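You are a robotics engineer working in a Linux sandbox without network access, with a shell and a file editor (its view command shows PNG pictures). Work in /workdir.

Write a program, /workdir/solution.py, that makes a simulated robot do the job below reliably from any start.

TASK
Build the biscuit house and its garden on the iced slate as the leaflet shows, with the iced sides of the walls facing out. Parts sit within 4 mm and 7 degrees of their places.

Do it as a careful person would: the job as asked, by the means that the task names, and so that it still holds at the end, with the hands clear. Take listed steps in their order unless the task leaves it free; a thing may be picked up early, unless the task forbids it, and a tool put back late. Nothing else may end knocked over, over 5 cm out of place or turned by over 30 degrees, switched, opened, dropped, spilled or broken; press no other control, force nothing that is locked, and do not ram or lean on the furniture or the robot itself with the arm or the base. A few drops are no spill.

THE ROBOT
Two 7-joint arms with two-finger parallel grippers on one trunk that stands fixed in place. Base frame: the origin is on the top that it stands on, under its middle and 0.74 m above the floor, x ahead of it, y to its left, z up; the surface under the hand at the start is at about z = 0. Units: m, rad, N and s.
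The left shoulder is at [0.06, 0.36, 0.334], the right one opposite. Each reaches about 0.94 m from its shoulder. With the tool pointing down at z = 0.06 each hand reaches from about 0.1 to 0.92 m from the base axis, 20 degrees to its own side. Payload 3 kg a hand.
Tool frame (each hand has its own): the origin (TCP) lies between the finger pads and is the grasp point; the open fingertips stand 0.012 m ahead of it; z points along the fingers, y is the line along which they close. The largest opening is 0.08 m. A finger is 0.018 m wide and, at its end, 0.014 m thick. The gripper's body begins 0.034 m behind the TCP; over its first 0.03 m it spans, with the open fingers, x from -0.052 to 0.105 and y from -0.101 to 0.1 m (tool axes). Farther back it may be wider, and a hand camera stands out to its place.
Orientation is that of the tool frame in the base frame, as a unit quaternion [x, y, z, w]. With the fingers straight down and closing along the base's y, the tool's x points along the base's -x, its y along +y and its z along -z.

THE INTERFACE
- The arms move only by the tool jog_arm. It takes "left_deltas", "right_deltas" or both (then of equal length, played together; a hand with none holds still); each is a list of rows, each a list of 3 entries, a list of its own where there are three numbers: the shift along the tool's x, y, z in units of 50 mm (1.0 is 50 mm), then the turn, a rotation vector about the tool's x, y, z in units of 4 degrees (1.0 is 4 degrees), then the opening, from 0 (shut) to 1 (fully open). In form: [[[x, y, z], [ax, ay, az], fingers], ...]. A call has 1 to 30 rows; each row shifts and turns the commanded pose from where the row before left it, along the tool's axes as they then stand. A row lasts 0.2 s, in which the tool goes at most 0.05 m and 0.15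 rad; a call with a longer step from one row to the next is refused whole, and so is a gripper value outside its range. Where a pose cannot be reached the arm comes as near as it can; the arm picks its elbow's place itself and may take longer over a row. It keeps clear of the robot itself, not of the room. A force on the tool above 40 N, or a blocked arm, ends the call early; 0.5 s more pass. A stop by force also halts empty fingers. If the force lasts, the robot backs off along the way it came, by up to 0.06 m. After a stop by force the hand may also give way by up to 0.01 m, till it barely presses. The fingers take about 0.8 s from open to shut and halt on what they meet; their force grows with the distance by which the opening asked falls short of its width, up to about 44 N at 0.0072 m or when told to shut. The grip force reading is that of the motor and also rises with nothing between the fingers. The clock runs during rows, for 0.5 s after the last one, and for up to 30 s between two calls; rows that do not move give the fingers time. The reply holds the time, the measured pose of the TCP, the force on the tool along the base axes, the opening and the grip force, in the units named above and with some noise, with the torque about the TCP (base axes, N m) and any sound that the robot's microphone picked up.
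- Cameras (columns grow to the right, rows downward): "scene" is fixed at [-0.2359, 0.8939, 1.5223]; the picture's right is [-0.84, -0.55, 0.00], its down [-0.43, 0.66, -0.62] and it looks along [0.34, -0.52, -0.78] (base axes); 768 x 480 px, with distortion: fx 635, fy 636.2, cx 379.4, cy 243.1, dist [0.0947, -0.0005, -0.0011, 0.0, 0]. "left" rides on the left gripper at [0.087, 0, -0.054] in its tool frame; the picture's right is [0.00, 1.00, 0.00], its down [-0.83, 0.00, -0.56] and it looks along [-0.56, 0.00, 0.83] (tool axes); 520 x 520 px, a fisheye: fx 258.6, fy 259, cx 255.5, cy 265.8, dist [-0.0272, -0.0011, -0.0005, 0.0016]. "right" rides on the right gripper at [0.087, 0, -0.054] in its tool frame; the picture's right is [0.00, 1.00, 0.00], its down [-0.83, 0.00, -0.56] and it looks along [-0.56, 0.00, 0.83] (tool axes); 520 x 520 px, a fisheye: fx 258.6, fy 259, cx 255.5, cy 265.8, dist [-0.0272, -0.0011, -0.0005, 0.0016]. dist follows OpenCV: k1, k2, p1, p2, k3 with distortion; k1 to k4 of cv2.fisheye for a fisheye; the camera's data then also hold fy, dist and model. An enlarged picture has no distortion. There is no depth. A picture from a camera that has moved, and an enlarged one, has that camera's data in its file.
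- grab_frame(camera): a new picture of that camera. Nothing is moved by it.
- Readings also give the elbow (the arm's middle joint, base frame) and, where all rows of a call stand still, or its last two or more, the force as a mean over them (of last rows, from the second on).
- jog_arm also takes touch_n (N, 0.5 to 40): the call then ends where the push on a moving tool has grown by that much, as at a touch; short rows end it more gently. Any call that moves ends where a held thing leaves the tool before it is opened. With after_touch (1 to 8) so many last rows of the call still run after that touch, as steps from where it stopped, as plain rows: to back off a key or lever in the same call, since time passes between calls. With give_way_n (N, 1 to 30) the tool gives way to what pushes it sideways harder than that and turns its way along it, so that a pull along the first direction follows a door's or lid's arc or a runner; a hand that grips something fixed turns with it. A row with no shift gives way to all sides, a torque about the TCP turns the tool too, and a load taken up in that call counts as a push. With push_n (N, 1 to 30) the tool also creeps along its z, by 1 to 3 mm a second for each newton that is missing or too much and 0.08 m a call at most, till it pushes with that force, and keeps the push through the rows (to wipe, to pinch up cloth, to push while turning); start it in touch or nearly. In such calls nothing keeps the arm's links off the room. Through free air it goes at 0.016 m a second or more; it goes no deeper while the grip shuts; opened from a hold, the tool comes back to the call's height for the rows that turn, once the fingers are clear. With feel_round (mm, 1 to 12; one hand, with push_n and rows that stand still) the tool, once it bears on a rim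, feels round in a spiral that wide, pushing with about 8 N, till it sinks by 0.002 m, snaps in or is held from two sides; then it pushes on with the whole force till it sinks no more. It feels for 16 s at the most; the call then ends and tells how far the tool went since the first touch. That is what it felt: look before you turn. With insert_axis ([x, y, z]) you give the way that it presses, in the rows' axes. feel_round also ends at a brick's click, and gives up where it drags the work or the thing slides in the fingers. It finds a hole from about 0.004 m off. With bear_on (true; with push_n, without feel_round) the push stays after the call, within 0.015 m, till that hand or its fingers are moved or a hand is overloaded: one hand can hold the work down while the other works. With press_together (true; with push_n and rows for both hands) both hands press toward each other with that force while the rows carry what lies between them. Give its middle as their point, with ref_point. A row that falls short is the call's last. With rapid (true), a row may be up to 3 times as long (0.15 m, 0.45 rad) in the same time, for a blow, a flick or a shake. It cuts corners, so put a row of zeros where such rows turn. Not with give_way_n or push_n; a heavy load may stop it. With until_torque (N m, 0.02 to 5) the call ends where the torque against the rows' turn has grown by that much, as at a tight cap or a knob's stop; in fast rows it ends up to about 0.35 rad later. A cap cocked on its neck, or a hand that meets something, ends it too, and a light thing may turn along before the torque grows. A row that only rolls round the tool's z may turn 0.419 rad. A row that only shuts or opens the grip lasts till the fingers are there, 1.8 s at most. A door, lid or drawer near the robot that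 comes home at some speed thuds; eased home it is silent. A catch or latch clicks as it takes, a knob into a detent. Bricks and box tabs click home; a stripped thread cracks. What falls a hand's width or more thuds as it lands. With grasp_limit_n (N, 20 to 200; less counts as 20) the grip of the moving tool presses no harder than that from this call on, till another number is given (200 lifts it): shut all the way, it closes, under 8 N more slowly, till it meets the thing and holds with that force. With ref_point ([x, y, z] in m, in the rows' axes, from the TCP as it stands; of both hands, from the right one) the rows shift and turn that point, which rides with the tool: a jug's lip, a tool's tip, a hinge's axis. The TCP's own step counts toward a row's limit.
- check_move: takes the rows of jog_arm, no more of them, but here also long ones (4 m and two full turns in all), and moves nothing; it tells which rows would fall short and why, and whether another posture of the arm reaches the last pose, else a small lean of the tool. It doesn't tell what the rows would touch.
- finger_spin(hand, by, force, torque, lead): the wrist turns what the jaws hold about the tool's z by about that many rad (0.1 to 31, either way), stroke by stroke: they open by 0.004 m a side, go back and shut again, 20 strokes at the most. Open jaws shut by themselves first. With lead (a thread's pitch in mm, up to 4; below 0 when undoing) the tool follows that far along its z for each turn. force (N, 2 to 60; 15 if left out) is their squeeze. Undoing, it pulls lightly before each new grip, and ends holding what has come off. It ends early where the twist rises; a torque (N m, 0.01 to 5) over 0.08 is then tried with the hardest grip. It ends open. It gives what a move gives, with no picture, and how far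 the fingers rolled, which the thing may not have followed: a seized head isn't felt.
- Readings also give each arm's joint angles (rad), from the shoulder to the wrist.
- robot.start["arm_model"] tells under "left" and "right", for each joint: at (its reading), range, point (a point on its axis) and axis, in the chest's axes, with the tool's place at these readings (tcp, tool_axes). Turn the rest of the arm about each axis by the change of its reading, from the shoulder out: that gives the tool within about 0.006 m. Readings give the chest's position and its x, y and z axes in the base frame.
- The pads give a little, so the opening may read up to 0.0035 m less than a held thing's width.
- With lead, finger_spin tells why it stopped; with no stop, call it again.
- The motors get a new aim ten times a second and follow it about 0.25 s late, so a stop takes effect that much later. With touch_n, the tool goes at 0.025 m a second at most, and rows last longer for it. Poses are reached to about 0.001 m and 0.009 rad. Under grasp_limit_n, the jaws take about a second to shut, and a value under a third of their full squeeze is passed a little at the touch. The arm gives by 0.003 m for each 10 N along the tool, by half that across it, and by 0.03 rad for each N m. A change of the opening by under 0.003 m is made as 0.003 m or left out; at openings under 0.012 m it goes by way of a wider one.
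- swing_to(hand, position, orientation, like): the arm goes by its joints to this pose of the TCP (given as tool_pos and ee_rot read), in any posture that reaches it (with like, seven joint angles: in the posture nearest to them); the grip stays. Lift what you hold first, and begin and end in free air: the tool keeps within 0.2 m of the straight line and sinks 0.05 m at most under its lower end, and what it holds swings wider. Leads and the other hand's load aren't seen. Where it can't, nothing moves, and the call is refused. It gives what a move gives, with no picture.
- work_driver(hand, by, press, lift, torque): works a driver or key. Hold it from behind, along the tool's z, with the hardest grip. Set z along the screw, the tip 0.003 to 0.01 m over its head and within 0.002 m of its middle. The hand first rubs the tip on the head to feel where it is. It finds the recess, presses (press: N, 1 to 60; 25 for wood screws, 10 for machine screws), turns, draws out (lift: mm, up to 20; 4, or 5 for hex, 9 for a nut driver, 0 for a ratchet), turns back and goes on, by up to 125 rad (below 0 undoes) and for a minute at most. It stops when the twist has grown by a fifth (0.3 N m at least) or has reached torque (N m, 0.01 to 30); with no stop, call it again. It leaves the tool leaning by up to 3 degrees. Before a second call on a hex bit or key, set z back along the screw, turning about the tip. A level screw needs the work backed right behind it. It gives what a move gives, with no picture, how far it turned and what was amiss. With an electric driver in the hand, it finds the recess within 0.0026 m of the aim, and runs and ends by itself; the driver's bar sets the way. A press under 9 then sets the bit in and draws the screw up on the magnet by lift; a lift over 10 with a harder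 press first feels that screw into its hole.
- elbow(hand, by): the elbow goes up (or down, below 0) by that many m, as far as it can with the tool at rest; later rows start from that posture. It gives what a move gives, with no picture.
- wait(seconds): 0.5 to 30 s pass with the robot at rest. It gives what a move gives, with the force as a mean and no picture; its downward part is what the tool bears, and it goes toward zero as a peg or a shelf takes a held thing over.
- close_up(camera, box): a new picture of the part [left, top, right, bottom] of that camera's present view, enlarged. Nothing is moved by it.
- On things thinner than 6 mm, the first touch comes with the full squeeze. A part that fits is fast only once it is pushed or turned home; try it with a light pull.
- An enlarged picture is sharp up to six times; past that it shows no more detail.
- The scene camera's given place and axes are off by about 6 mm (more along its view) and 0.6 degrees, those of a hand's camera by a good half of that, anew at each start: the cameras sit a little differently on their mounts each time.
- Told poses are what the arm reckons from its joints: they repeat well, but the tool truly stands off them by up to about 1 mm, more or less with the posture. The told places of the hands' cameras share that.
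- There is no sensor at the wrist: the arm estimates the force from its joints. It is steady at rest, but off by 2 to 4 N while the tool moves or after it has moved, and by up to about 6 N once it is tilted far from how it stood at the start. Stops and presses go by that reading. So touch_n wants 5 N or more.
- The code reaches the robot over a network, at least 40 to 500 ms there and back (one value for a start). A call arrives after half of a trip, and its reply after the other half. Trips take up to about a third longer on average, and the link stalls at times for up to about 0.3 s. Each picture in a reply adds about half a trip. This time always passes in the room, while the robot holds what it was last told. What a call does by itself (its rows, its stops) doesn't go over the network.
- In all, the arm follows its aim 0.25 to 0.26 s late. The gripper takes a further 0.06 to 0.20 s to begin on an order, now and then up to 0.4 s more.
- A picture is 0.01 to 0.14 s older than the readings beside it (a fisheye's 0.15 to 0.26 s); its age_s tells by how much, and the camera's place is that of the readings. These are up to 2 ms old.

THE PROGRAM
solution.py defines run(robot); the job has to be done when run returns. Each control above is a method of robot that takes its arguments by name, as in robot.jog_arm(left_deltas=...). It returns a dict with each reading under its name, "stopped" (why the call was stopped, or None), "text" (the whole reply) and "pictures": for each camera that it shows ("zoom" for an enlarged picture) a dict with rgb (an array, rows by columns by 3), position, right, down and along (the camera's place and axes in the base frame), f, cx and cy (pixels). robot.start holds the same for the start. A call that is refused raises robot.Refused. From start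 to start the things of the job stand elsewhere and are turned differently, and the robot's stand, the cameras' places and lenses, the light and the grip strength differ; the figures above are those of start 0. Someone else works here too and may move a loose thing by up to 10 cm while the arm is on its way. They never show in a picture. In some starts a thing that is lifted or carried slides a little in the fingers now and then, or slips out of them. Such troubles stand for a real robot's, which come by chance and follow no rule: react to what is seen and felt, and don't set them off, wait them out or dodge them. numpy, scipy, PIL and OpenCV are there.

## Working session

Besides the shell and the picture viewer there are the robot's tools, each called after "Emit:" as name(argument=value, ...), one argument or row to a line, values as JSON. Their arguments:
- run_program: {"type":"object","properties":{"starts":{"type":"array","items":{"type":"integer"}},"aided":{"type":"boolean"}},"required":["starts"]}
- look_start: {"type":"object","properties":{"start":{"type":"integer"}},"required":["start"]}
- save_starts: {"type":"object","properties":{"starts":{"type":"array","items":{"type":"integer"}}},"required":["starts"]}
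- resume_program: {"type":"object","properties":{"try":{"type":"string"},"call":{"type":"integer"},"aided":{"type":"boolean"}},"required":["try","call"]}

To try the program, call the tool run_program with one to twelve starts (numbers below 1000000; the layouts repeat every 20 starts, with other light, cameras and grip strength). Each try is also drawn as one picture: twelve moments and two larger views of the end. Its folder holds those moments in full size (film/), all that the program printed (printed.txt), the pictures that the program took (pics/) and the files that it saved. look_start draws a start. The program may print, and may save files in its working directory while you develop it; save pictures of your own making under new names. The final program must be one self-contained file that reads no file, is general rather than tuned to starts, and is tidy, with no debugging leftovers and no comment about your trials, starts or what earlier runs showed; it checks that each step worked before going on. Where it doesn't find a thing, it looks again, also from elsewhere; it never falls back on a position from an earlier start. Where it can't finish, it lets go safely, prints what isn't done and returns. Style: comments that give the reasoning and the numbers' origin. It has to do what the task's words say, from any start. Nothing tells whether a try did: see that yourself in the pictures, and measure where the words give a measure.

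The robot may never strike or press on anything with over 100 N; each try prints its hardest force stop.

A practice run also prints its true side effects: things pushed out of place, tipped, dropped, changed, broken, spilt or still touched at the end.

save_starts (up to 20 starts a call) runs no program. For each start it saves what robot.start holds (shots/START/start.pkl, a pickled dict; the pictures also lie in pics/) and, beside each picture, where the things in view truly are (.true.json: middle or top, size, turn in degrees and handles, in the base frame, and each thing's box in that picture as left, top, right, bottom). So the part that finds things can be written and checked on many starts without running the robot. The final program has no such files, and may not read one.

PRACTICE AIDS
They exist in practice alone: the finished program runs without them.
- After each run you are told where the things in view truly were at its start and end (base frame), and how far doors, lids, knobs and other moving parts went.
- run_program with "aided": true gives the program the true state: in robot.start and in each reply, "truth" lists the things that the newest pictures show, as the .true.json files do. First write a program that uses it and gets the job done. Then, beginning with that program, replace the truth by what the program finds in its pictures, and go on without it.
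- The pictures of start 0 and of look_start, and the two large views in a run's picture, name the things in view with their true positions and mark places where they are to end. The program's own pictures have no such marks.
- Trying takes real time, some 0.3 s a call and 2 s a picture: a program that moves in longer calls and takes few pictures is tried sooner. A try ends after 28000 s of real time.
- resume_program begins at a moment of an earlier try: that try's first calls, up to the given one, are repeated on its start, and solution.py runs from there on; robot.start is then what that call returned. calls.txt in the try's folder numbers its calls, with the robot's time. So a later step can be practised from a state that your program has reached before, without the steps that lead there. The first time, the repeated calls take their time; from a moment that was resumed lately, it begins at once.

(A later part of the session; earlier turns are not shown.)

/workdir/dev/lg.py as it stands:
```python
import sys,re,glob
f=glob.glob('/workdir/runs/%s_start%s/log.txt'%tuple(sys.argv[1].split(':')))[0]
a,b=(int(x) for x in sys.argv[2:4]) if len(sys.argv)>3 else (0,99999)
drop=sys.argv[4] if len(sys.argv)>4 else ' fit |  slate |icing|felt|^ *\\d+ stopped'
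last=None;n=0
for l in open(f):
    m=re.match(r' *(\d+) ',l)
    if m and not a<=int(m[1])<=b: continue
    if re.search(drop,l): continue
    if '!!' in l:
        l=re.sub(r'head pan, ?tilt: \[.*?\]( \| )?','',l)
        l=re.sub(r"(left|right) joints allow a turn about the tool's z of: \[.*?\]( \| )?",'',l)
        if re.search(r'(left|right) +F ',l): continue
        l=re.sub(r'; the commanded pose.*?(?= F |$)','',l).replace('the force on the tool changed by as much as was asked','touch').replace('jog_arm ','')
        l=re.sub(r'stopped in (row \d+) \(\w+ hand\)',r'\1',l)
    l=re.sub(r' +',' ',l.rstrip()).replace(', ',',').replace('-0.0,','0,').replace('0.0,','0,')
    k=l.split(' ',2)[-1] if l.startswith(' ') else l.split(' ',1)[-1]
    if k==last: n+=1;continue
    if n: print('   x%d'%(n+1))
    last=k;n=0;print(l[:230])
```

Emit:
run_program(
  starts=[101,105,107,108,109,111,112,114,115,117,118,119],
)

```text
start 101: the program ran to its end; ended at 1427 s after 917 calls; force stops 0; side effects: none; picture: runs/031_start101/film.png
truly, at the start (base frame, m): iced slate middle [0.332, -0.046, 0.014], turned -100.0 degrees; door gable middle [0.395, 0.302, 0.054], turned -90.0 degrees; biscuit wall middle [0.395, 0.173, 0.036], turned -90.0 degrees; biscuit roof middle [0.42, -0.265, 0.031], turned -90.0 degrees; biscuit fence middle [0.325, 0.338, 0.026], turned -90.0 degrees; round window gable middle [0.46, 0.302, 0.054], turned -90.0 degrees; biscuit wall middle [0.46, 0.173, 0.036], turned -90.0 degrees; biscuit roof middle [0.42, -0.36, 0.031], turned -90.0 degrees; biscuit fence middle [0.325, 0.258, 0.026], turned -90.0 degrees; wafer roll middle [0.259, 0.295, 0.024], turned 0.0 degrees; sugar snowman middle [0.16, 0.254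, 0.024], turned 111.0 degrees; chocolate stick middle [0.46, -0.445, 0.046], turned -90.0 degrees; large star biscuit middle [0.395, -0.449, 0.016], turned -169.0 degrees; medium star biscuit middle [0.238, -0.528, 0.006], turned 179.0 degrees; small star biscuit middle [0.258, -0.34, 0.016], turned 176.0 degrees; tiny star biscuit middle [0.28, -0.45, 0.016], turned -90.0 degrees
truly, at the end (base frame, m): iced slate middle [0.332, -0.046, 0.014], turned -100.0 degrees; door gable middle [0.315, -0.001, 0.06], turned -100.0 degrees; biscuit wall middle [0.372, 0.036, 0.042], turned 170.0 degrees; biscuit roof middle [0.371, 0.029, 0.094], turned -100.0 degrees; biscuit fence middle [0.252, -0.036, 0.032], turned 79.0 degrees; round window gable middle [0.414, -0.019, 0.06], turned 80.0 degrees; biscuit wall middle [0.356, -0.056, 0.042], turned -10.0 degrees; biscuit roof middle [0.357, -0.048, 0.094], turned 80.0 degrees; biscuit fence middle [0.269, 0.055, 0.032], turned 80.0 degrees; wafer roll middle [0.365, -0.01, 0.112], turned 80.0 degrees; sugar snowman middle [0.255, -0.118, 0.04], turned -24.0 degrees; large star biscuit middle [0.345, -0.14, 0.034], turned -100.0 degrees; medium star biscuit middle [0.345, -0.14, 0.045], turned 80.0 degrees; small star biscuit middle [0.346, -0.139, 0.056], turned 143.0 degrees; tiny star biscuit middle [0.346, -0.139, 0.067], turned -162.0 degrees; meringue tip middle [0.346, -0.139, 0.089], turned 130.0 degrees
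Looking again: the roof slipped out of the fingers.

start 105: the program ran to its end; ended at 1784 s after 983 calls; force stops 0; side effects: none; picture: runs/031_start105/film.png
truly, at the start (base frame, m): iced slate middle [0.339, -0.048, 0.014], turned 91.0 degrees; door gable middle [0.395, 0.302, 0.054], turned -90.0 degrees; biscuit wall middle [0.395, 0.173, 0.036], turned -90.0 degrees; biscuit roof middle [0.42, -0.265, 0.031], turned -90.0 degrees; biscuit fence middle [0.325, 0.338, 0.026], turned -90.0 degrees; round window gable middle [0.46, 0.302, 0.054], turned -90.0 degrees; biscuit wall middle [0.46, 0.173, 0.036], turned -90.0 degrees; biscuit roof middle [0.42, -0.36, 0.031], turned -90.0 degrees; biscuit fence middle [0.325, 0.258, 0.026], turned -90.0 degrees; wafer roll middle [0.259, 0.295, 0.024], turned 0.0 degrees; sugar snowman middle [0.243, 0.164, 0.034], turned 28.0 degrees; chocolate stick middle [0.46, -0.445, 0.046], turned -90.0 degrees; large star biscuit middle [0.266, -0.25, 0.016], turned -73.0 degrees; medium star biscuit middle [0.28, -0.393, 0.016], turned -90.0 degrees; small star biscuit middle [0.264, -0.323, 0.016], turned -147.0 degrees; tiny star biscuit middle [0.235, -0.529, 0.006], turned -132.0 degrees
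truly, at the end (base frame, m): iced slate middle [0.339, -0.048, 0.014], turned 91.0 degrees; door gable middle [0.364, -0.089, 0.06], turned 90.0 degrees; biscuit wall middle [0.314, -0.137, 0.042], turned 1.0 degrees; biscuit roof middle [0.313, -0.129, 0.094], turned 91.0 degrees; biscuit fence middle [0.419, -0.042, 0.032], turned -90.0 degrees; round window gable middle [0.264, -0.09, 0.06], turned -89.0 degrees; biscuit wall middle [0.313, -0.043, 0.042], turned -179.0 degrees; biscuit roof middle [0.314, -0.05, 0.094], turned -89.0 degrees; biscuit fence middle [0.42, -0.134, 0.032], turned -89.0 degrees; wafer roll middle [0.313, -0.089, 0.112], turned 91.0 degrees; sugar snowman middle [0.4, 0.038, 0.04], turned 64.0 degrees; large star biscuit middle [0.309, 0.042, 0.034], turned -29.0 degrees; medium star biscuit middle [0.308, 0.042, 0.045], turned 30.0 degrees; small star biscuit middle [0.309, 0.042, 0.056], turned -89.0 degrees; tiny star biscuit middle [0.309, 0.042, 0.067], turned 89.0 degrees; meringue tip middle [0.308, 0.042, 0.089], turned 22.0 degrees
Looking again: the wafer roll has shifted in the fingers.
Looking again: the fence has shifted in the fingers.

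start 107: the program ran to its end; ended at 2008 s after 1182 calls; force stops 0; side effects: none; picture: runs/031_start107/film.png
truly, at the start (base frame, m): iced slate middle [0.318, 0.052, 0.014], turned -28.0 degrees; door gable middle [0.395, 0.402, 0.054], turned -90.0 degrees; biscuit wall middle [0.395, 0.273, 0.036], turned -90.0 degrees; biscuit roof middle [0.42, -0.165, 0.031], turned -90.0 degrees; biscuit fence middle [0.325, 0.438, 0.026], turned -90.0 degrees; round window gable middle [0.46, 0.402, 0.054], turned -90.0 degrees; biscuit wall middle [0.46, 0.273, 0.036], turned -90.0 degrees; biscuit roof middle [0.42, -0.26, 0.031], turned -90.0 degrees; biscuit fence middle [0.325, 0.358, 0.026], turned -90.0 degrees; wafer roll middle [0.259, 0.395, 0.024], turned 0.0 degrees; sugar snowman middle [0.261, 0.268, 0.034], turned 44.0 degrees; chocolate stick middle [0.46, -0.345, 0.046], turned -90.0 degrees; large star biscuit middle [0.28, -0.16, 0.016], turned -90.0 degrees; medium star biscuit middle [0.237, -0.427, 0.006], turned 137.0 degrees; small star biscuit middle [0.264, -0.229, 0.016], turned -63.0 degrees; tiny star biscuit middle [0.269, -0.342, 0.016], turned 16.0 degrees
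truly, at the end (base frame, m): iced slate middle [0.318, 0.052, 0.014], turned -28.0 degrees; door gable middle [0.269, 0.05, 0.06], turned -28.0 degrees; biscuit roof middle [0.258, 0.113, 0.094], turned 152.0 degrees; biscuit fence middle [0.203, 0.023, 0.032], turned 152.0 degrees; round window gable middle [0.316, 0.138, 0.06], turned 152.0 degrees; biscuit wall middle [0.335, 0.073, 0.042], turned 62.0 degrees; biscuit roof middle [0.328, 0.076, 0.094], turned -28.0 degrees; biscuit fence middle [0.284, -0.02, 0.032], turned 152.0 degrees; wafer roll middle [0.293, 0.094, 0.112], turned 152.0 degrees; sugar snowman middle [0.363, -0.042, 0.04], turned 22.0 degrees; large star biscuit middle [0.411, 0.036, 0.034], turned -89.0 degrees; medium star biscuit middle [0.41, 0.036, 0.045], turned 32.0 degrees; small star biscuit middle [0.411, 0.036, 0.056], turned -88.0 degrees; tiny star biscuit middle [0.412, 0.036, 0.067], turned 31.0 degrees; meringue tip middle [0.411, 0.037, 0.089], turned 62.0 degrees; open biscuit bag middle [0.294, -0.601, 0.121], turned -92.0 degrees
Looking again: the large star slipped out of the fingers.
Looking again: the fingers did not get hold of the small star.
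Looking again: the fence has shifted in the fingers.

start 108: the program ran to its end; ended at 1547 s after 904 calls; force stops 0; side effects: none; picture: runs/031_start108/film.png
truly, at the start (base frame, m): iced slate middle [0.359, 0.054, 0.014], turned -100.0 degrees; door gable middle [0.395, 0.402, 0.054], turned -90.0 degrees; biscuit wall middle [0.395, 0.273, 0.036], turned -90.0 degrees; biscuit roof middle [0.42, -0.165, 0.031], turned -90.0 degrees; biscuit fence middle [0.325, 0.438, 0.026], turned -90.0 degrees; round window gable middle [0.46, 0.402, 0.054], turned -90.0 degrees; biscuit wall middle [0.46, 0.273, 0.036], turned -90.0 degrees; biscuit roof middle [0.42, -0.26, 0.031], turned -90.0 degrees; biscuit fence middle [0.325, 0.358, 0.026], turned -90.0 degrees; wafer roll middle [0.259, 0.395, 0.024], turned 0.0 degrees; sugar snowman middle [0.319, 0.26, 0.034], turned -177.0 degrees; chocolate stick middle [0.46, -0.345, 0.046], turned -90.0 degrees; large star biscuit middle [0.304, -0.154, 0.016], turned 167.0 degrees; small star biscuit middle [0.28, -0.232, 0.016], turned -90.0 degrees; tiny star biscuit middle [0.269, -0.347, 0.016], turned -123.0 degrees; indigo napkin middle [0.612, -0.285, 0.017], its own corners [[0.601, -0.283, 0.001], [0.594, -0.384, 0.001], [0.631, -0.238, 0.025], [0.629, -0.157, 0.001]], 25% lying open
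truly, at the end (base frame, m): iced slate middle [0.359, 0.054, 0.014], turned -100.0 degrees; door gable middle [0.342, 0.1, 0.06], turned -100.0 degrees; biscuit roof middle [0.398, 0.13, 0.094], turned 80.0 degrees; biscuit fence middle [0.279, 0.064, 0.032], turned 80.0 degrees; round window gable middle [0.441, 0.082, 0.06], turned 80.0 degrees; biscuit wall middle [0.382, 0.046, 0.042], turned -10.0 degrees; biscuit roof middle [0.384, 0.052, 0.094], turned -100.0 degrees; biscuit fence middle [0.295, 0.155, 0.032], turned 80.0 degrees; wafer roll middle [0.39, 0.091, 0.112], turned -100.0 degrees; sugar snowman middle [0.282, -0.019, 0.04], turned 49.0 degrees; large star biscuit middle [0.373, -0.04, 0.034], turned 140.0 degrees; medium star biscuit middle [0.372, -0.04, 0.045], turned 140.0 degrees; small star biscuit middle [0.372, -0.04, 0.056], turned -160.0 degrees; tiny star biscuit middle [0.373, -0.039, 0.067], turned -100.0 degrees; meringue tip middle [0.371, -0.04, 0.089], turned -40.0 degrees; open biscuit bag middle [0.294, -0.601, 0.121], turned -92.0 degrees

start 109: the program ran to its end; ended at 1350 s after 841 calls; force stops 0; side effects: none; picture: runs/031_start109/film.png
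truly, at the start (base frame, m): iced slate middle [0.307, 0.062, 0.014], turned 175.0 degrees; door gable middle [0.395, 0.402, 0.054], turned -90.0 degrees; biscuit wall middle [0.395, 0.273, 0.036], turned -90.0 degrees; biscuit roof middle [0.414, -0.147, 0.031], turned -89.0 degrees; biscuit fence middle [0.325, 0.438, 0.026], turned -90.0 degrees; round window gable middle [0.46, 0.402, 0.054], turned -90.0 degrees; biscuit wall middle [0.46, 0.273, 0.036], turned -90.0 degrees; biscuit roof middle [0.416, -0.242, 0.031], turned -89.0 degrees; biscuit fence middle [0.325, 0.358, 0.026], turned -90.0 degrees; wafer roll middle [0.259, 0.395, 0.024], turned 0.0 degrees; sugar snowman middle [0.24, 0.276, 0.034], turned 37.0 degrees; chocolate stick middle [0.457, -0.326, 0.046], turned -89.0 degrees; large star biscuit middle [0.298, -0.151, 0.016], turned 34.0 degrees; medium star biscuit middle [0.276, -0.277, 0.016], turned -89.0 degrees; small star biscuit middle [0.275, -0.216, 0.016], turned -89.0 degrees; tiny star biscuit middle [0.265, -0.44, 0.006], turned 122.0 degrees
truly, at the end (base frame, m): iced slate middle [0.307, 0.062, 0.014], turned 175.0 degrees; door gable middle [0.35, 0.082, 0.06], turned 175.0 degrees; biscuit roof middle [0.385, 0.03, 0.094], turned -5.0 degrees; biscuit fence middle [0.4, 0.134, 0.032], turned -5.0 degrees; round window gable middle [0.342, -0.018, 0.06], turned -5.0 degrees; biscuit wall middle [0.3, 0.036, 0.042], turned -95.0 degrees; biscuit roof middle [0.307, 0.036, 0.094], turned 175.0 degrees; biscuit fence middle [0.309, 0.142, 0.032], turned -5.0 degrees; wafer roll middle [0.346, 0.033, 0.112], turned 175.0 degrees; sugar snowman middle [0.227, 0.131, 0.04], turned 149.0 degrees; large star biscuit middle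 [0.214, 0.04, 0.034], turned 56.0 degrees; medium star biscuit middle [0.215, 0.04, 0.045], turned -64.0 degrees; small star biscuit middle [0.216, 0.039, 0.056], turned 175.0 degrees; tiny star biscuit middle [0.215, 0.039, 0.067], turned 57.0 degrees; meringue tip middle [0.216, 0.039, 0.089], turned 108.0 degrees; open biscuit bag middle [0.294, -0.601, 0.121], turned -92.0 degrees

start 111: the program ran to its end; ended at 1683 s after 1011 calls; force stops 0; side effects: none; picture: runs/031_start111/film.png
truly, at the start (base frame, m): iced slate middle [0.282, -0.049, 0.014], turned 145.0 degrees; door gable middle [0.395, 0.302, 0.054], turned -90.0 degrees; biscuit wall middle [0.395, 0.173, 0.036], turned -90.0 degrees; biscuit roof middle [0.42, -0.265, 0.031], turned -90.0 degrees; biscuit fence middle [0.325, 0.338, 0.026], turned -90.0 degrees; round window gable middle [0.46, 0.302, 0.054], turned -90.0 degrees; biscuit wall middle [0.46, 0.173, 0.036], turned -90.0 degrees; biscuit roof middle [0.42, -0.36, 0.031], turned -90.0 degrees; biscuit fence middle [0.325, 0.258, 0.026], turned -90.0 degrees; wafer roll middle [0.259, 0.295, 0.024], turned 0.0 degrees; sugar snowman middle [0.196, 0.194, 0.024], turned -134.0 degrees; chocolate stick middle [0.46, -0.445, 0.046], turned -90.0 degrees; large star biscuit middle [0.252, -0.259, 0.016], turned -5.0 degrees; medium star biscuit middle [0.266, -0.463, 0.016], turned -103.0 degrees; small star biscuit middle [0.28, -0.332, 0.016], turned -90.0 degrees; tiny star biscuit middle [0.272, -0.532, 0.006], turned -6.0 degrees
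truly, at the end (base frame, m): iced slate middle [0.282, -0.049, 0.014], turned 145.0 degrees; door gable middle [0.33, -0.053, 0.06], turned 145.0 degrees; biscuit wall middle [0.339, -0.121, 0.042], turned 55.0 degrees; biscuit roof middle [0.334, -0.116, 0.094], turned -35.0 degrees; biscuit fence middle [0.324, 0.019, 0.032], turned -35.0 degrees; round window gable middle [0.273, -0.136, 0.06], turned -35.0 degrees; biscuit wall middle [0.262, -0.068, 0.042], turned -125.0 degrees; biscuit roof middle [0.27, -0.071, 0.094], turned -35.0 degrees; biscuit fence middle [0.4, -0.034, 0.032], turned -35.0 degrees; wafer roll middle [0.302, -0.093, 0.112], turned 145.0 degrees; sugar snowman middle [0.248, 0.05, 0.04], turned 1.0 degrees; chocolate stick middle [0.191, -0.022, 0.052], turned -118.0 degrees; large star biscuit middle [0.19, -0.022, 0.034], turned -97.0 degrees; medium star biscuit middle [0.192, -0.022, 0.045], turned -35.0 degrees; small star biscuit middle [0.192, -0.022, 0.056], turned -35.0 degrees; tiny star biscuit middle [0.19, -0.022, 0.067], turned 24.0 degrees
Looking again: the roof slipped out of the fingers.
Looking again: the roof slipped out of the fingers.

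start 112: the program ran to its end; ended at 1860 s after 888 calls; force stops 0; side effects: none; picture: runs/031_start112/film.png
truly, at the start (base frame, m): iced slate middle [0.266, -0.045, 0.014], turned 178.0 degrees; door gable middle [0.388, 0.282, 0.054], turned -89.0 degrees; biscuit wall middle [0.389, 0.153, 0.036], turned -89.0 degrees; biscuit roof middle [0.42, -0.265, 0.031], turned -90.0 degrees; biscuit fence middle [0.317, 0.317, 0.026], turned -89.0 degrees; round window gable middle [0.453, 0.283, 0.054], turned -89.0 degrees; biscuit wall middle [0.454, 0.154, 0.036], turned -89.0 degrees; biscuit roof middle [0.42, -0.36, 0.031], turned -90.0 degrees; biscuit fence middle [0.318, 0.237, 0.026], turned -89.0 degrees; wafer roll middle [0.251, 0.273, 0.024], turned 1.0 degrees; sugar snowman middle [0.293, 0.185, 0.034], turned 94.0 degrees; chocolate stick middle [0.46, -0.445, 0.046], turned -90.0 degrees; large star biscuit middle [0.273, -0.222, 0.016], turned -102.0 degrees; medium star biscuit middle [0.261, -0.524, 0.006], turned -179.0 degrees; small star biscuit middle [0.28, -0.332, 0.016], turned -90.0 degrees; tiny star biscuit middle [0.28, -0.45, 0.016], turned -90.0 degrees
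truly, at the end (base frame, m): iced slate middle [0.266, -0.045, 0.014], turned 178.0 degrees; door gable middle [0.309, -0.023, 0.06], turned 179.0 degrees; biscuit roof middle [0.346, -0.074, 0.094], turned -2.0 degrees; biscuit fence middle [0.356, 0.032, 0.032], turned -2.0 degrees; round window gable middle [0.306, -0.123, 0.06], turned -1.0 degrees; biscuit wall middle [0.261, -0.073, 0.042], turned -92.0 degrees; biscuit roof middle [0.268, -0.071, 0.094], turned -2.0 degrees; biscuit fence middle [0.265, 0.035, 0.032], turned -2.0 degrees; wafer roll middle [0.307, -0.072, 0.112], turned -2.0 degrees; sugar snowman middle [0.182, 0.02, 0.04], turned 34.0 degrees; chocolate stick middle [0.175, -0.073, 0.052], turned -55.0 degrees; large star biscuit middle [0.175, -0.072, 0.034], turned 178.0 degrees; medium star biscuit middle [0.175, -0.073, 0.045], turned -122.0 degrees; small star biscuit middle [0.176, -0.073, 0.056], turned -1.0 degrees; tiny star biscuit middle [0.176, -0.072, 0.067], turned 2.0 degrees; meringue tip middle [0.174, -0.072, 0.089], turned -47.0 degrees
truly, parts that move: bag sealer power button slides from 0 (shut) to 4 (open) mm: -0 at the start, -0 to -0 on the way, -0 at the end

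start 114: the program ran to its end; ended at 2089 s after 1072 calls; force stops 0; side effects: none; picture: runs/031_start114/film.png
truly, at the start (base frame, m): iced slate middle [0.329, 0.071, 0.014], turned -11.0 degrees; door gable middle [0.395, 0.402, 0.054], turned -90.0 degrees; biscuit wall middle [0.395, 0.273, 0.036], turned -90.0 degrees; biscuit roof middle [0.42, -0.165, 0.031], turned -90.0 degrees; biscuit fence middle [0.325, 0.438, 0.026], turned -90.0 degrees; round window gable middle [0.46, 0.402, 0.054], turned -90.0 degrees; biscuit wall middle [0.46, 0.273, 0.036], turned -90.0 degrees; biscuit roof middle [0.42, -0.26, 0.031], turned -90.0 degrees; biscuit fence middle [0.325, 0.358, 0.026], turned -90.0 degrees; wafer roll middle [0.259, 0.395, 0.024], turned 0.0 degrees; sugar snowman middle [0.362, 0.504, 0.024], turned 6.0 degrees; chocolate stick middle [0.46, -0.345, 0.046], turned -90.0 degrees; large star biscuit middle [0.297, -0.154, 0.016], turned 85.0 degrees; small star biscuit middle [0.28, -0.232, 0.016], turned -90.0 degrees; tiny star biscuit middle [0.266, -0.323, 0.016], turned -25.0 degrees; meringue tip middle [0.424, -0.365, 0.027], turned 11.0 degrees
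truly, at the end (base frame, m): iced slate middle [0.329, 0.071, 0.014], turned -11.0 degrees; door gable middle [0.283, 0.055, 0.06], turned -11.0 degrees; biscuit wall middle [0.248, 0.113, 0.042], turned -101.0 degrees; biscuit roof middle [0.255, 0.112, 0.094], turned 169.0 degrees; biscuit fence middle [0.318, -0.009, 0.032], turned 169.0 degrees; round window gable middle [0.303, 0.153, 0.06], turned 169.0 degrees; biscuit roof middle [0.332, 0.096, 0.094], turned -11.0 degrees; biscuit fence middle [0.227, 0.01, 0.032], turned 169.0 degrees; wafer roll middle [0.293, 0.105, 0.112], turned 169.0 degrees; sugar snowman middle [0.4, -0.006, 0.04], turned -59.0 degrees; large star biscuit middle [0.423, 0.083, 0.034], turned 107.0 degrees; medium star biscuit middle [0.423, 0.082, 0.045], turned 49.0 degrees; small star biscuit middle [0.423, 0.082, 0.056], turned -131.0 degrees; tiny star biscuit middle [0.423, 0.082, 0.067], turned -72.0 degrees; meringue tip middle [0.423, 0.083, 0.089], turned -57.0 degrees; open biscuit bag middle [0.294, -0.601, 0.121], turned -92.0 degrees
Looking again: the medium star has shifted in the fingers.

start 115: the program ran to its end; ended at 1871 s after 1156 calls; force stops 0; side effects: none; picture: runs/031_start115/film.png
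truly, at the start (base frame, m): iced slate middle [0.299, 0.005, 0.014], turned -14.0 degrees; door gable middle [0.395, 0.344, 0.054], turned -91.0 degrees; biscuit wall middle [0.393, 0.215, 0.036], turned -91.0 degrees; biscuit roof middle [0.42, -0.215, 0.031], turned -90.0 degrees; biscuit fence middle [0.326, 0.381, 0.026], turned -91.0 degrees; round window gable middle [0.46, 0.343, 0.054], turned -91.0 degrees; biscuit wall middle [0.458, 0.214, 0.036], turned -91.0 degrees; biscuit roof middle [0.42, -0.31, 0.031], turned -90.0 degrees; biscuit fence middle [0.325, 0.301, 0.026], turned -91.0 degrees; wafer roll middle [0.259, 0.339, 0.024], turned -1.0 degrees; sugar snowman middle [0.177, 0.212, 0.024], turned 67.0 degrees; chocolate stick middle [0.46, -0.395, 0.046], turned -90.0 degrees; large star biscuit middle [0.269, -0.2, 0.016], turned -128.0 degrees; medium star biscuit middle [0.263, -0.319, 0.016], turned 72.0 degrees; tiny star biscuit middle [0.28, -0.4, 0.016], turned -90.0 degrees; meringue tip middle [0.461, -0.427, 0.027], turned -60.0 degrees
truly, at the end (base frame, m): iced slate middle [0.299, 0.005, 0.014], turned -14.0 degrees; door gable middle [0.252, -0.009, 0.06], turned -14.0 degrees; biscuit wall middle [0.219, 0.05, 0.042], turned -103.0 degrees; biscuit roof middle [0.226, 0.049, 0.094], turned 166.0 degrees; biscuit fence middle [0.284, -0.074, 0.032], turned 166.0 degrees; round window gable middle [0.276, 0.088, 0.06], turned 166.0 degrees; biscuit wall middle [0.309, 0.027, 0.042], turned 77.0 degrees; biscuit roof middle [0.302, 0.031, 0.094], turned -14.0 degrees; biscuit fence middle [0.194, -0.052, 0.032], turned 166.0 degrees; wafer roll middle [0.264, 0.04, 0.112], turned 166.0 degrees; sugar snowman middle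 [0.367, -0.075, 0.04], turned 109.0 degrees; large star biscuit middle [0.394, 0.013, 0.034], turned 158.0 degrees; medium star biscuit middle [0.393, 0.013, 0.045], turned 46.0 degrees; small star biscuit middle [0.393, 0.013, 0.056], turned -74.0 degrees; tiny star biscuit middle [0.393, 0.013, 0.067], turned -135.0 degrees; meringue tip middle [0.393, 0.013, 0.089], turned 76.0 degrees
Looking again: the wafer roll slipped out of the fingers.
In doubt: the large star seems 2.0 mm and 8 degrees off.

start 117: the program ran to its end; ended at 603 s after 328 calls; force stops 0; side effects: none; picture: runs/031_start117/film.png
truly, at the start (base frame, m): iced slate middle [0.281, -0.042, 0.014], turned -168.0 degrees; door gable middle [0.345, 0.302, 0.054], turned -90.0 degrees; biscuit wall middle [0.345, 0.173, 0.036], turned -90.0 degrees; biscuit roof middle [0.37, -0.265, 0.031], turned -90.0 degrees; biscuit fence middle [0.275, 0.338, 0.026], turned -90.0 degrees; round window gable middle [0.41, 0.302, 0.054], turned -90.0 degrees; biscuit wall middle [0.41, 0.173, 0.036], turned -90.0 degrees; biscuit roof middle [0.37, -0.36, 0.031], turned -90.0 degrees; biscuit fence middle [0.275, 0.258, 0.026], turned -90.0 degrees; wafer roll middle [0.209, 0.295, 0.024], turned 0.0 degrees; sugar snowman middle [0.153, 0.225, 0.024], turned 91.0 degrees; chocolate stick middle [0.41, -0.445, 0.046], turned -90.0 degrees; large star biscuit middle [0.233, -0.23, 0.016], turned -113.0 degrees; medium star biscuit middle [0.23, -0.393, 0.016], turned -90.0 degrees; small star biscuit middle [0.23, -0.332, 0.016], turned -90.0 degrees; tiny star biscuit middle [0.23, -0.45, 0.016], turned -90.0 degrees
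truly, at the end (base frame, m): iced slate middle [0.281, -0.042, 0.014], turned -168.0 degrees; door gable middle [0.317, -0.009, 0.06], turned -168.0 degrees; biscuit wall middle [0.345, 0.173, 0.036], turned -90.0 degrees; biscuit roof middle [0.37, -0.265, 0.031], turned -90.0 degrees; biscuit fence middle [0.275, 0.338, 0.026], turned -90.0 degrees; round window gable middle [0.349, -0.16, 0.012], turned 12.0 degrees; biscuit wall middle [0.41, 0.173, 0.036], turned -90.0 degrees; biscuit roof middle [0.37, -0.36, 0.031], turned -90.0 degrees; biscuit fence middle [0.275, 0.258, 0.026], turned -90.0 degrees; wafer roll middle [0.209, 0.295, 0.024], turned 0.0 degrees; sugar snowman middle [0.153, 0.225, 0.024], turned 91.0 degrees; chocolate stick middle [0.41, -0.445, 0.046], turned -90.0 degrees; large star biscuit middle [0.231, 0.18, 0.016], turned 180.0 degrees; medium star biscuit middle [0.23, -0.393, 0.016], turned -90.0 degrees; small star biscuit middle [0.23, -0.332, 0.016], turned -90.0 degrees; tiny star biscuit middle [0.23, -0.45, 0.016], turned -90.0 degrees
Looking again: the round window gable slipped out of the fingers.
Looking again: the door gable slipped out of the fingers.
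Looking again: the right arm was stopped on its way.
Looking again: no grasp suits the round window gable.
Looking again: no grasp suits the round window gable.
dev cap

start 118: the program ran to its end; ended at 1437 s after 849 calls; force stops 0; side effects: none; picture: runs/031_start118/film.png
truly, at the start (base frame, m): iced slate middle [0.344, 0.052, 0.014], turned -100.0 degrees; door gable middle [0.395, 0.402, 0.054], turned -90.0 degrees; biscuit wall middle [0.395, 0.273, 0.036], turned -90.0 degrees; biscuit roof middle [0.42, -0.165, 0.031], turned -90.0 degrees; biscuit fence middle [0.325, 0.438, 0.026], turned -90.0 degrees; round window gable middle [0.46, 0.402, 0.054], turned -90.0 degrees; biscuit wall middle [0.46, 0.273, 0.036], turned -90.0 degrees; biscuit roof middle [0.42, -0.26, 0.031], turned -90.0 degrees; biscuit fence middle [0.325, 0.358, 0.026], turned -90.0 degrees; wafer roll middle [0.259, 0.395, 0.024], turned 0.0 degrees; sugar snowman middle [0.312, 0.25, 0.034], turned -124.0 degrees; chocolate stick middle [0.46, -0.345, 0.046], turned -90.0 degrees; large star biscuit middle [0.28, -0.16, 0.016], turned -90.0 degrees; medium star biscuit middle [0.268, -0.429, 0.006], turned 97.0 degrees; small star biscuit middle [0.28, -0.232, 0.016], turned -90.0 degrees; tiny star biscuit middle [0.261, -0.353, 0.016], turned 135.0 degrees
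truly, at the end (base frame, m): iced slate middle [0.344, 0.052, 0.014], turned -100.0 degrees; door gable middle [0.328, 0.097, 0.06], turned -100.0 degrees; biscuit wall middle [0.387, 0.134, 0.042], turned 170.0 degrees; biscuit roof middle [0.384, 0.127, 0.094], turned 80.0 degrees; biscuit fence middle [0.265, 0.062, 0.032], turned 80.0 degrees; round window gable middle [0.427, 0.08, 0.06], turned 79.0 degrees; biscuit wall middle [0.369, 0.043, 0.042], turned -10.0 degrees; biscuit roof middle [0.37, 0.05, 0.094], turned -100.0 degrees; biscuit fence middle [0.282, 0.153, 0.032], turned 80.0 degrees; wafer roll middle [0.377, 0.089, 0.112], turned -100.0 degrees; sugar snowman middle [0.267, -0.021, 0.04], turned 113.0 degrees; large star biscuit middle [0.357, -0.042, 0.034], turned -162.0 degrees; medium star biscuit middle [0.357, -0.041, 0.045], turned -39.0 degrees; small star biscuit middle [0.357, -0.043, 0.056], turned -160.0 degrees; tiny star biscuit middle [0.357, -0.041, 0.067], turned 80.0 degrees; meringue tip middle [0.358, -0.042, 0.089], turned -101.0 degrees

start 119: the program ran to its end; ended at 1730 s after 1011 calls; force stops 0; side effects: none; picture: runs/031_start119/film.png
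truly, at the start (base frame, m): iced slate middle [0.336, 0.063, 0.014], turned 9.0 degrees; door gable middle [0.392, 0.386, 0.054], turned -91.0 degrees; biscuit wall middle [0.391, 0.257, 0.036], turned -91.0 degrees; biscuit roof middle [0.412, -0.153, 0.031], turned -93.0 degrees; biscuit fence middle [0.323, 0.423, 0.026], turned -91.0 degrees; round window gable middle [0.457, 0.385, 0.054], turned -91.0 degrees; biscuit wall middle [0.456, 0.256, 0.036], turned -91.0 degrees; biscuit roof middle [0.408, -0.248, 0.031], turned -93.0 degrees; biscuit fence middle [0.322, 0.343, 0.026], turned -91.0 degrees; wafer roll middle [0.256, 0.38, 0.024], turned -1.0 degrees; sugar snowman middle [0.316, 0.509, 0.024], turned 169.0 degrees; chocolate stick middle [0.444, -0.334, 0.046], turned -93.0 degrees; large star biscuit middle [0.454, -0.393, 0.011], turned -13.0 degrees; medium star biscuit middle [0.276, -0.427, 0.006], turned -47.0 degrees; small star biscuit middle [0.269, -0.213, 0.016], turned -93.0 degrees; tiny star biscuit middle [0.264, -0.331, 0.016], turned -93.0 degrees
truly, at the end (base frame, m): iced slate middle [0.336, 0.063, 0.014], turned 9.0 degrees; door gable middle [0.299, 0.032, 0.06], turned 9.0 degrees; biscuit roof middle [0.252, 0.076, 0.094], turned 9.0 degrees; biscuit fence middle [0.261, -0.029, 0.032], turned -171.0 degrees; round window gable middle [0.283, 0.131, 0.06], turned -171.0 degrees; biscuit roof middle [0.33, 0.088, 0.094], turned 9.0 degrees; biscuit fence middle [0.353, -0.016, 0.032], turned -172.0 degrees; wafer roll middle [0.291, 0.082, 0.112], turned -171.0 degrees; sugar snowman middle [0.43, 0.015, 0.04], turned 149.0 degrees; large star biscuit middle [0.422, 0.106, 0.034], turned -74.0 degrees; medium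 star biscuit middle [0.421, 0.106, 0.045], turned -1.0 degrees; small star biscuit middle [0.42, 0.106, 0.056], turned 9.0 degrees; tiny star biscuit middle [0.42, 0.106, 0.067], turned -49.0 degrees; meringue tip middle [0.42, 0.105, 0.089], turned 162.0 degrees; open biscuit bag middle [0.294, -0.601, 0.121], turned -92.0 degrees; bag sealer power button middle [0.524, -0.605, 0.14], slid to -0.0 (shut 0.0, open 0.004)
truly, parts that move: bag sealer power button slides from 0 (shut) to 4 (open) mm: -0 at the start, -0 to -0 on the way, -0 at the end
Looking again: the medium star is no longer where it was seen.
Looking again: the medium star is no longer where it was seen.
In doubt: the medium star seems 1.6 mm and 10 degrees off.
```

```bash
cd /workdir && grep -n "star" runs/031_start119/log.txt | grep -v " fit " | cut -c1-170 | head -60
```

```text
1:   0 cwd /workdir/runs/031_start119 layout 19
202: 478 == FILL large star clock 817.9 real 1065
203: 478 PLAN large star right 2.5 [-0.4 0.8 15.4 85.6 148.2 -7.5]
204: 482  confirm large star 0.78 1.0 [-0.4 0.7 0.1 0.2 -0.3 -0.2]
216: 504  seated large star [-0.3 -0.2 -2.4 -0.6 0.1 0.4]
219: 510  remeasure large star 0.69 [-1.4 0.9 -0.4 0.2 0.4 -1.0]
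220: 510  JUDGE large star [0.1 1.7 -0.4 0.4 0.3 -61.0] [0.0016 0.019 ] True
221: 510 == FILL medium star clock 879.3 real 1155
222: 510 SHOVE medium star right 1.56 [0.097 0.026 0.   ] [259.2 -382.0 40.1 43.9 -128.8 -3.2] 0.08
223: 514  confirm medium star 0.82 0.99 [-0.4 0.8 0.1 -0.3 -0.5 -0.4]
240: 534  remeasure large star 0.88 [-0.5 -0.6 -1.1 -0.8 0.6 -0.9]
241: 534  JUDGE large star [-0.8 0.2 -1.1 -0.4 1.0 -60.9] [0.0013 0.0242] True
251: 567 == FILL medium star clock 986.1 real 1283
252: 567 PLAN medium star right 2.35 [0.9 1.5 16.9 76.4 -132.3 20.5]
253: 570  confirm medium star 0.8 0.99 [-0.3 0.6 0.1 -0.0 -0.3 -0.0]
265: 595  seated medium star [0.2 3.0 0.4 0.4 0.6 0.5]
268: 601  remeasure medium star 0.8 [1.2 0.8 -1.0 0.1 -0.4 -8.9]
269: 601  JUDGE medium star [1.3 -0.7 -1.0 -0.1 -0.4 -68.9] [0.0017 0.1548] False
283: 620  remeasure medium star 0.8 [1.2 0.7 -0.9 -0.6 -0.3 -9.6]
284: 620  JUDGE medium star [1.2 -0.7 -0.9 -0.7 0.0 -69.6] [0.0016 0.1683] False
285: 620 == FILL medium star clock 1081.9 real 1391
286: 620 MEND medium star [0.0016 0.1683] ('right', np.float64(3.25), '[0.6 1.0 16.4 81.0 -140.4 14.3]')
287: 623  confirm medium star 0.18 0.42 [-1.0 -4.4 0.0 0.0 0.0 -12.0]
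288: 623 TROUBLE the medium star is no longer where it was seen
301: 641  remeasure medium star 0.82 [1.1 0.7 -1.0 -0.6 0.1 -9.6]
302: 641  JUDGE medium star [1.1 -0.6 -1.0 -0.5 0.4 -69.6] [0.0016 0.1677] False
309: 674 == FILL medium star clock 1167.1 real 1477
310: 674 MEND medium star [0.0016 0.1677] ('right', np.float64(3.3), '[0.6 1.0 16.4 81.0 -140.4 14.3]')
311: 677  confirm medium star 0.19 0.43 [-1.3 -5.0 -0.0 0.0 -0.1 -11.8]
312: 677 TROUBLE the medium star is no longer where it was seen
326: 695  remeasure medium star 0.8 [1.1 0.6 -0.9 -0.9 0.1 -9.5]
327: 695  JUDGE medium star [1.1 -0.6 -0.9 -0.7 0.6 -69.5] [0.0016 0.1673] True
335: 728 == FILL small star clock 1254.9 real 1573
336: 728 PLAN small star left 2.09 [-0.0 -0.0 14.0 -90.0 155.9 0.0]
337: 735  confirm small star 0.76 1.0 [-1.6 0.5 0.1 -0.1 -0.0 0.6]
348: 760  seated small star [0.2 -0.5 -0.8 0.1 -0.2 -0.3]
350: 765  remeasure small star 0.81 [0.2 -0.7 -1.2 -0.2 0.2 0.5]
351: 765  JUDGE small star [0.5 0.5 -1.2 -0.3 -0.1 120.5] [0.0014 0.0096] True
352: 765 == FILL tiny star clock 1327.4 real 1659
353: 765 PLAN tiny star left 2.59 [1.2 0.0 16.4 177.3 -0.0 -31.3]
354: 773  confirm tiny star 0.74 1.0 [-0.5 1.3 -0.2 0.0 -0.5 0.3]
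365: 795  seated tiny star [0.9 -1.9 0.7 -0.0 0.4 -0.7]
368: 801  remeasure tiny star 0.63 [0.4 0.2 -1.3 0.0 -0.2 2.2]
369: 801  JUDGE tiny star [0.0 0.4 -1.3 0.1 -0.2 62.2] [0.0014 0.0393] True
```

```bash
cd /workdir && grep "star" runs/031_start115/log.txt | grep -v " fit " | cut -c1-170 | head -60
```

```text
   0 cwd /workdir/runs/031_start115 layout 15
 596 == FILL large star clock 932.2 real 1168
 596 PLAN large star right 1.54 [0.9 1.5 16.9 76.4 -132.3 20.5]
 600  confirm large star 0.83 1.0 [0.7 -0.0 0.3 0.3 -0.3 -0.6]
 623  seated large star [1.2 -0.6 -1.6 0.0 0.1 0.1]
 629  remeasure large star 0.96 [-0.0 1.5 -0.8 0.0 -0.0 -7.6]
 629  JUDGE large star [1.3 0.8 -0.8 0.0 -0.0 -67.6] [0.0017 0.133 ] False
 646  remeasure large star 0.96 [0.3 1.6 -1.1 -0.0 -0.3 -7.7]
 646  JUDGE large star [1.5 0.5 -1.1 -0.2 -0.3 -67.7] [0.002  0.1345] False
 646 == FILL large star clock 1011.3 real 1265
 646 MEND large star [0.002  0.1345] None
 646  JUDGE large star [1.5 0.5 -1.1 -0.2 -0.3 -67.7] [0.002  0.1345] True
 646 == FILL medium star clock 1011.3 real 1268
 646 PLAN medium star right 1.83 [2.2 0.0 17.0 0.0 -140.0 0.0]
 649  confirm medium star 0.83 1.0 [0.0 -0.9 -0.2 -0.1 -0.3 -0.2]
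 672  seated medium star [0.8 -1.0 -0.6 0.3 0.3 0.3]
 678  remeasure medium star 0.88 [-0.1 -0.9 -0.9 -0.1 0.1 -0.3]
 678  JUDGE medium star [-0.1 -0.9 -0.9 -0.1 0.1 -0.3] [0.0013 0.0065] True
 678 == FILL small star clock 1062.0 real 1336
 678 SHOVE small star right 2.07 [0.097 0.026 0.   ] [233.1 -440.8 40.1 43.9 -128.8 -3.2] 0.08
 682  confirm small star 0.83 1.0 [0.8 -1.2 -0.2 -0.1 -0.4 0.4]
 702  remeasure medium star 0.76 [-0.0 -0.4 -1.0 -0.7 -0.5 -0.5]
 702  JUDGE medium star [-0.0 -0.4 -1.0 -0.7 -0.5 -0.5] [0.0011 0.0169] True
 734 fallen small star 0.82 [ 0.175 -0.449  0.007] [-0.05 -0.05 -1.  ]
 734 fallen small star 0.82 [ 0.176 -0.45   0.009] [ 0.22 -0.08  0.97]
 734 fallen small star 0.82 [ 0.174 -0.45   0.007] [0.01 0.11 0.99]
 734 == FILL small star clock 1153.3 real 1454
 734 SHOVE small star right 4.27 [0.15 0.   0.  ] [196.9 -403.0 46.2 0.8 -125.8 -25.6] 0.08
 737  confirm small star 0.75 1.0 [1.5 0.8 -0.3 -3.4 2.6 -0.3]
 757  remeasure medium star 0.72 [0.0 -0.3 -1.1 -0.8 0.2 -0.6]
 757  JUDGE medium star [0.0 -0.3 -1.1 -0.8 0.2 -0.6] [0.0012 0.0169] True
 789 fallen small star 0.83 [ 0.174 -0.45   0.008] [0.13 0.1  0.99]
 789 fallen small star 0.82 [ 0.174 -0.449  0.007] [-0.07 -0.   -1.  ]
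 789 == FILL small star clock 1246.6 real 1551
 789 STAGE tiny star right 2.12 [ 0.25 -0.2   0.01] [2.2 0.0 17.0 0.0 -140.0 0.0]
 792  confirm tiny star 0.83 1.0 [0.1 -1.1 -0.0 -0.1 -0.4 -0.7]
 799 SET DOWN tiny star
 809 == FILL small star clock 1310.5 real 1651
 809 SHOVE small star right 4.46 [0.15 0.   0.  ] [188.6 -397.8 48.8 11.4 -121.1 -27.7] 0.08
 813  confirm small star 0.46 1.0 [-0.6 -0.7 -0.2 0.3 -0.7 -0.4]
 833  remeasure medium star 0.69 [-0.0 -0.4 -1.2 -0.1 -0.5 -0.2]
 833  JUDGE medium star [-0.0 -0.4 -1.2 -0.1 -0.5 -0.2] [0.0012 0.0102] True
 865 fallen small star 0.86 [ 0.244 -0.45   0.007] [-0.02  0.1   0.99]
 865 fallen small star 0.85 [ 0.243 -0.449  0.007] [-0.08 -0.02 -1.  ]
 865 == FILL small star clock 1395.2 real 1749
 865 SHOVE small star right 1.09 [0.1 0.  0. ] [257.2 -398.3 33.3 -4.4 -139.6 -12.2] 0.08
 868  confirm small star 0.81 0.98 [1.0 1.3 -0.1 0.4 -0.3 -0.9]
 887  remeasure medium star 0.71 [-0.0 -0.4 -1.2 -0.3 -0.1 -0.4]
 887  JUDGE medium star [-0.0 -0.4 -1.2 -0.3 -0.1 -0.4] [0.0012 0.0088] True
 919 == FILL small star clock 1487.7 real 1845
 919 PLAN small star right 1.92 [0.6 0.0 15.4 0.0 -170.0 0.0]
 922  confirm small star 0.73 0.95 [1.7 0.7 -0.0 0.0 -0.0 0.1]
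 944  seated small star [-0.7 0.8 -0.4 0.3 -0.2 -0.4]
 950  remeasure small star 0.85 [-0.8 -0.1 -1.1 -0.2 -0.4 0.7]
 950  JUDGE small star [-0.8 -0.1 -1.1 -0.2 -0.4 0.7] [0.0014 0.0141] True
 950 == FILL tiny star clock 1538.0 real 1909
 950 PLAN tiny star left 1.1 [0.0 -0.0 14.0 -180.0 0.0 0.0]
 958  confirm tiny star 0.77 1.0 [-0.1 -0.7 0.2 0.0 0.0 1.0]
 982  seated tiny star [-0.2 0.0 -0.4 0.5 -1.3 0.8]
 988  remeasure tiny star 0.76 [-0.3 0.0 -0.7 0.1 0.0 0.2]
```

```bash
cd /workdir && python dev/lg.py 031:119 567 601 'xxx'; awk '$1>=585 && $1<=601' runs/031_start119/trace.txt | cut -c1-90,140-260 | grep -v "close_up\|grab"; python dev/lg.py 031:115 596 629 'xxx';  awk '$1>=612 && $1<=629' runs/031_start115/trace.txt | cut -c1-90,140-260| grep -v "close_up\|grab"
```

```text
 567 fit small star 0.64 [ 0.27 -0.2135 0.009 ] True
 567 fit medium star 0.62 [ 0.3733 -0.4018 -0.0001] True
 567 fit fence 0.57 [0.322 0.3425 0.0094] True
 567 fit fence 0.56 [0.3229 0.4222 0.0096] True
 567 fit tiny star 0.56 [ 0.2642 -0.3315 0.0095] True
 567 fit snowman 0.42 [ 0.2494 -0.1387 0.0104] True
 567 fallen meringue tip 0.79 [ 0.499 -0.262 0.018] [-0.12 0.05 0.99]
 567 fit meringue tip 0.34 [ 0.4995 -0.2616 0.0002] True
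 567 fit meringue tip 0.32 [ 0.5008 -0.2629 0.0004] False
 567 == FILL medium star clock 986.1 real 1283
 567 PLAN medium star right 2.35 [0.9 1.5 16.9 76.4 -132.3 20.5]
 570 confirm medium star 0.8 0.99 [-0.3 0.6 0.1 -0.0 -0.3 -0.0]
 576 pinch 0 0.0374 18.5
 576 grip 0.0374 0.0410875 [0.1 -1.0 -0.3 0.2 -0.1 0.2]
 580 watcher True [-35.2 193.7 109.4 0.0 0.0 0.0]
 582 slate 0.82 [-1.3 -0.7 0.5 -0.1 -0.0 -0.1]
 583 held [(289,0.95),(55,1.0),(0,0.0)] [1.2,0.4,-0.5,0,-0.1,0,-0.4,-0.6,0.6,0.2,-0.4,-0.7,-1.9,0.6]
 583 held [(290,0.95),(47,0.85),(0,0.0)] [1.2,0.4,-0.5,0,-0.1,0,1.8,-0.6,-0.5,0.3,-0.2,-0.6,0,2.3]
 586 slate 0.69 [-1.1 -0.3 0.5 -0.0 0.0 -0.0]
 587 held [(179,0.99),(55,0.95),(59,0.92)] [1.2,0.6,-0.7,0,-0.1,0.1,0,-0.3,0,0,0.3,0,-2.5,0.7]
 587 stick 0.98 [ 0.2 2.2 71.8]
 594 slate 0.64 [-1.0 -0.6 0.7 -0.0 0.1 0.1]
 595 held [(138,0.99),(44,0.84),(46,0.98)] [0.8,0.8,-0.3,-0.1,0,0.1,-0.2,0.1,-0.3,-0.1,-0.1,-0.8,-1.0,0.4]
 595 seated medium star [0.2 3.0 0.4 0.4 0.6 0.5]
 600 slate 0.67 [-1.0 -1.2 0.2 0.1 0.1 -0.3]
 601 loose 0.8 0.81 [1.4 0.6 -1.3 -0.8 -1.3 -9.6]
 601 remeasure medium star 0.8 [1.2 0.8 -1.0 0.1 -0.4 -8.9]
 601 JUDGE medium star [1.3 -0.7 -1.0 -0.1 -0.4 -68.9] [0.0017 0.1548] False
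585 1027.1 1328 jog_arm right [422.1 104.5 117.2 9.8 -149.9 3.4] [0.59  0.649 0.264 1.703 
588 1029.5 1333 jog_arm right [422.9 107.4 109.2 9.8 -149.9 3.4] [0.595 0.672 0.262 1.689 
589 1030.4 1334 jog_arm right [423.0 107.4 109.3 9.8 -149.9 3.4] [0.595 0.672 0.262 1.689 
590 1031.2 1335 jog_arm right [422.9 107.5 109.3 9.6 -149.8 4.2] [0.599 0.675 0.26  1.682 
591 1032.1 1336 jog_arm right [423.0 107.2 109.2 9.2 -149.9 3.3] [0.593 0.67  0.262 1.693 
592 1038.8 1345 jog_arm right [424.0 107.4 80.2 9.8 -149.9 3.4] [0.6   0.726 0.255 1.679 0
593 1043.2 1351 jog_arm right [424.9 107.1 62.2 9.8 -149.9 3.4] [0.604 0.763 0.251 1.669 0
596 1045.5 1356 jog_arm right [422.4 106.2 61.9 9.0 -149.9 4.5] [0.611 0.759 0.246 1.674 0
597 1047.2 1359 jog_arm right [422.4 106.0 61.7 9.0 -149.9 4.5] [0.609 0.759 0.248 1.674 0
598 1049.2 1360 jog_arm right [422.4 106.0 87.7 9.0 -149.9 4.5] [0.604 0.71  0.253 1.684 0
599 1050.3 1361 jog_arm right [421.7 106.5 122.2 9.0 -149.9 4.5] [0.597 0.651 0.262 1.688 ]
 596 remeasure chocolate stick 0.99 [0.1 -0.2 -0.7 0.1 0.3 0.0]
 596 JUDGE chocolate stick [0.2 -0.2 -0.7 0.0 0.3 30.0] [0.0008 0.0048] True
 596 == FILL large star clock 932.2 real 1168
 596 PLAN large star right 1.54 [0.9 1.5 16.9 76.4 -132.3 20.5]
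 600 confirm large star 0.83 1.0 [0.7 -0.0 0.3 0.3 -0.3 -0.6]
 603 pinch 0 0.0483 18.5
 603 grip 0.0483 0.049305 [0.2 0.0 -0.2 0.2 -0.1 0.1]
 609 watcher True [46.6 266.7 139.3 0.0 0.0 0.0]
 611 slate 0.87 [0.2 -1.0 0.2 -0.1 -0.1 -0.2]
 612 held [(263,0.97),(94,0.97),(96,0.99)] [-0.8,1.4,-0.2,0,0,0.2,0.6,0.2,0.5,0,-0.1,0.1,-2.0,-0.1]
 615 slate 0.78 [0.9 -1.6 0.1 -0.0 -0.0 -0.1]
 616 held [(168,1.0),(91,0.99),(78,0.97)] [-0.1,1.6,-0.5,0.2,0.1,0,-1.0,0.1,0.5,0,0,-0.3,-1.4,1.0]
 616 stick 0.97 [ 0.8 2.2 71.7]
 622 slate 0.79 [0.2 -1.6 0.5 -0.1 -0.0 -0.0]
 623 held [(128,0.98),(74,1.0),(68,1.0)] [-0.3,1.2,-0.6,0,0.1,0.2,0,0,0.3,0,0,0.2,-1.0,0.8]
 623 seated large star [1.2 -0.6 -1.6 0.0 0.1 0.1]
 628 slate 0.77 [0.4 -1.4 0.6 -0.0 -0.0 -0.2]
 629 remeasure large star 0.96 [-0.0 1.5 -0.8 0.0 -0.0 -7.6]
 629 JUDGE large star [1.3 0.8 -0.8 0.0 -0.0 -67.6] [0.0017 0.133 ] False
613 963.6 1208 jog_arm right [395.3 12.7 131.5 -17.9 -149.0 -4.8] [0.641 0.342 0.075 2.157[]
614 964.9 1210 jog_arm right [395.4 13.8 117.3 -18.0 -149.2 -4.2] [0.644 0.374 0.077 2.152[]
617 966.8 1215 jog_arm right [396.8 14.7 108.7 -17.7 -148.9 -4.3] [0.639 0.398 0.079 2.142[]
618 967.6 1216 jog_arm right [395.8 14.0 108.7 -18.5 -148.9 -4.7] [0.641 0.394 0.08  2.149 []
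619 968.3 1217 jog_arm right [396.9 14.5 108.8 -18.3 -148.9 -4.5] [0.639 0.396 0.079 2.145[]
620 974.9 1225 jog_arm right [395.7 13.5 80.3 -17.7 -149.0 -4.3] [0.637 0.457 0.086 2.14  ]
621 979.2 1230 jog_arm right [395.0 11.5 60.2 -17.7 -149.0 -4.3] [0.635 0.499 0.089 2.138 ]
624 981.0 1234 jog_arm right [395.6 12.9 61.8 -17.7 -149.0 -4.3] [0.635 0.499 0.089 2.135 
625 982.5 1236 jog_arm right [395.5 12.9 61.7 -17.7 -149.0 -4.3] [0.635 0.499 0.089 2.135 
626 984.5 1237 jog_arm right [395.5 13.2 86.8 -17.9 -149.0 -4.5] [0.634 0.442 0.087 2.145 ]
627 985.4 1238 jog_arm right [394.6 12.7 122.1 -17.7 -149.1 -4.4] [0.632 0.361 0.087 2.155[]
```

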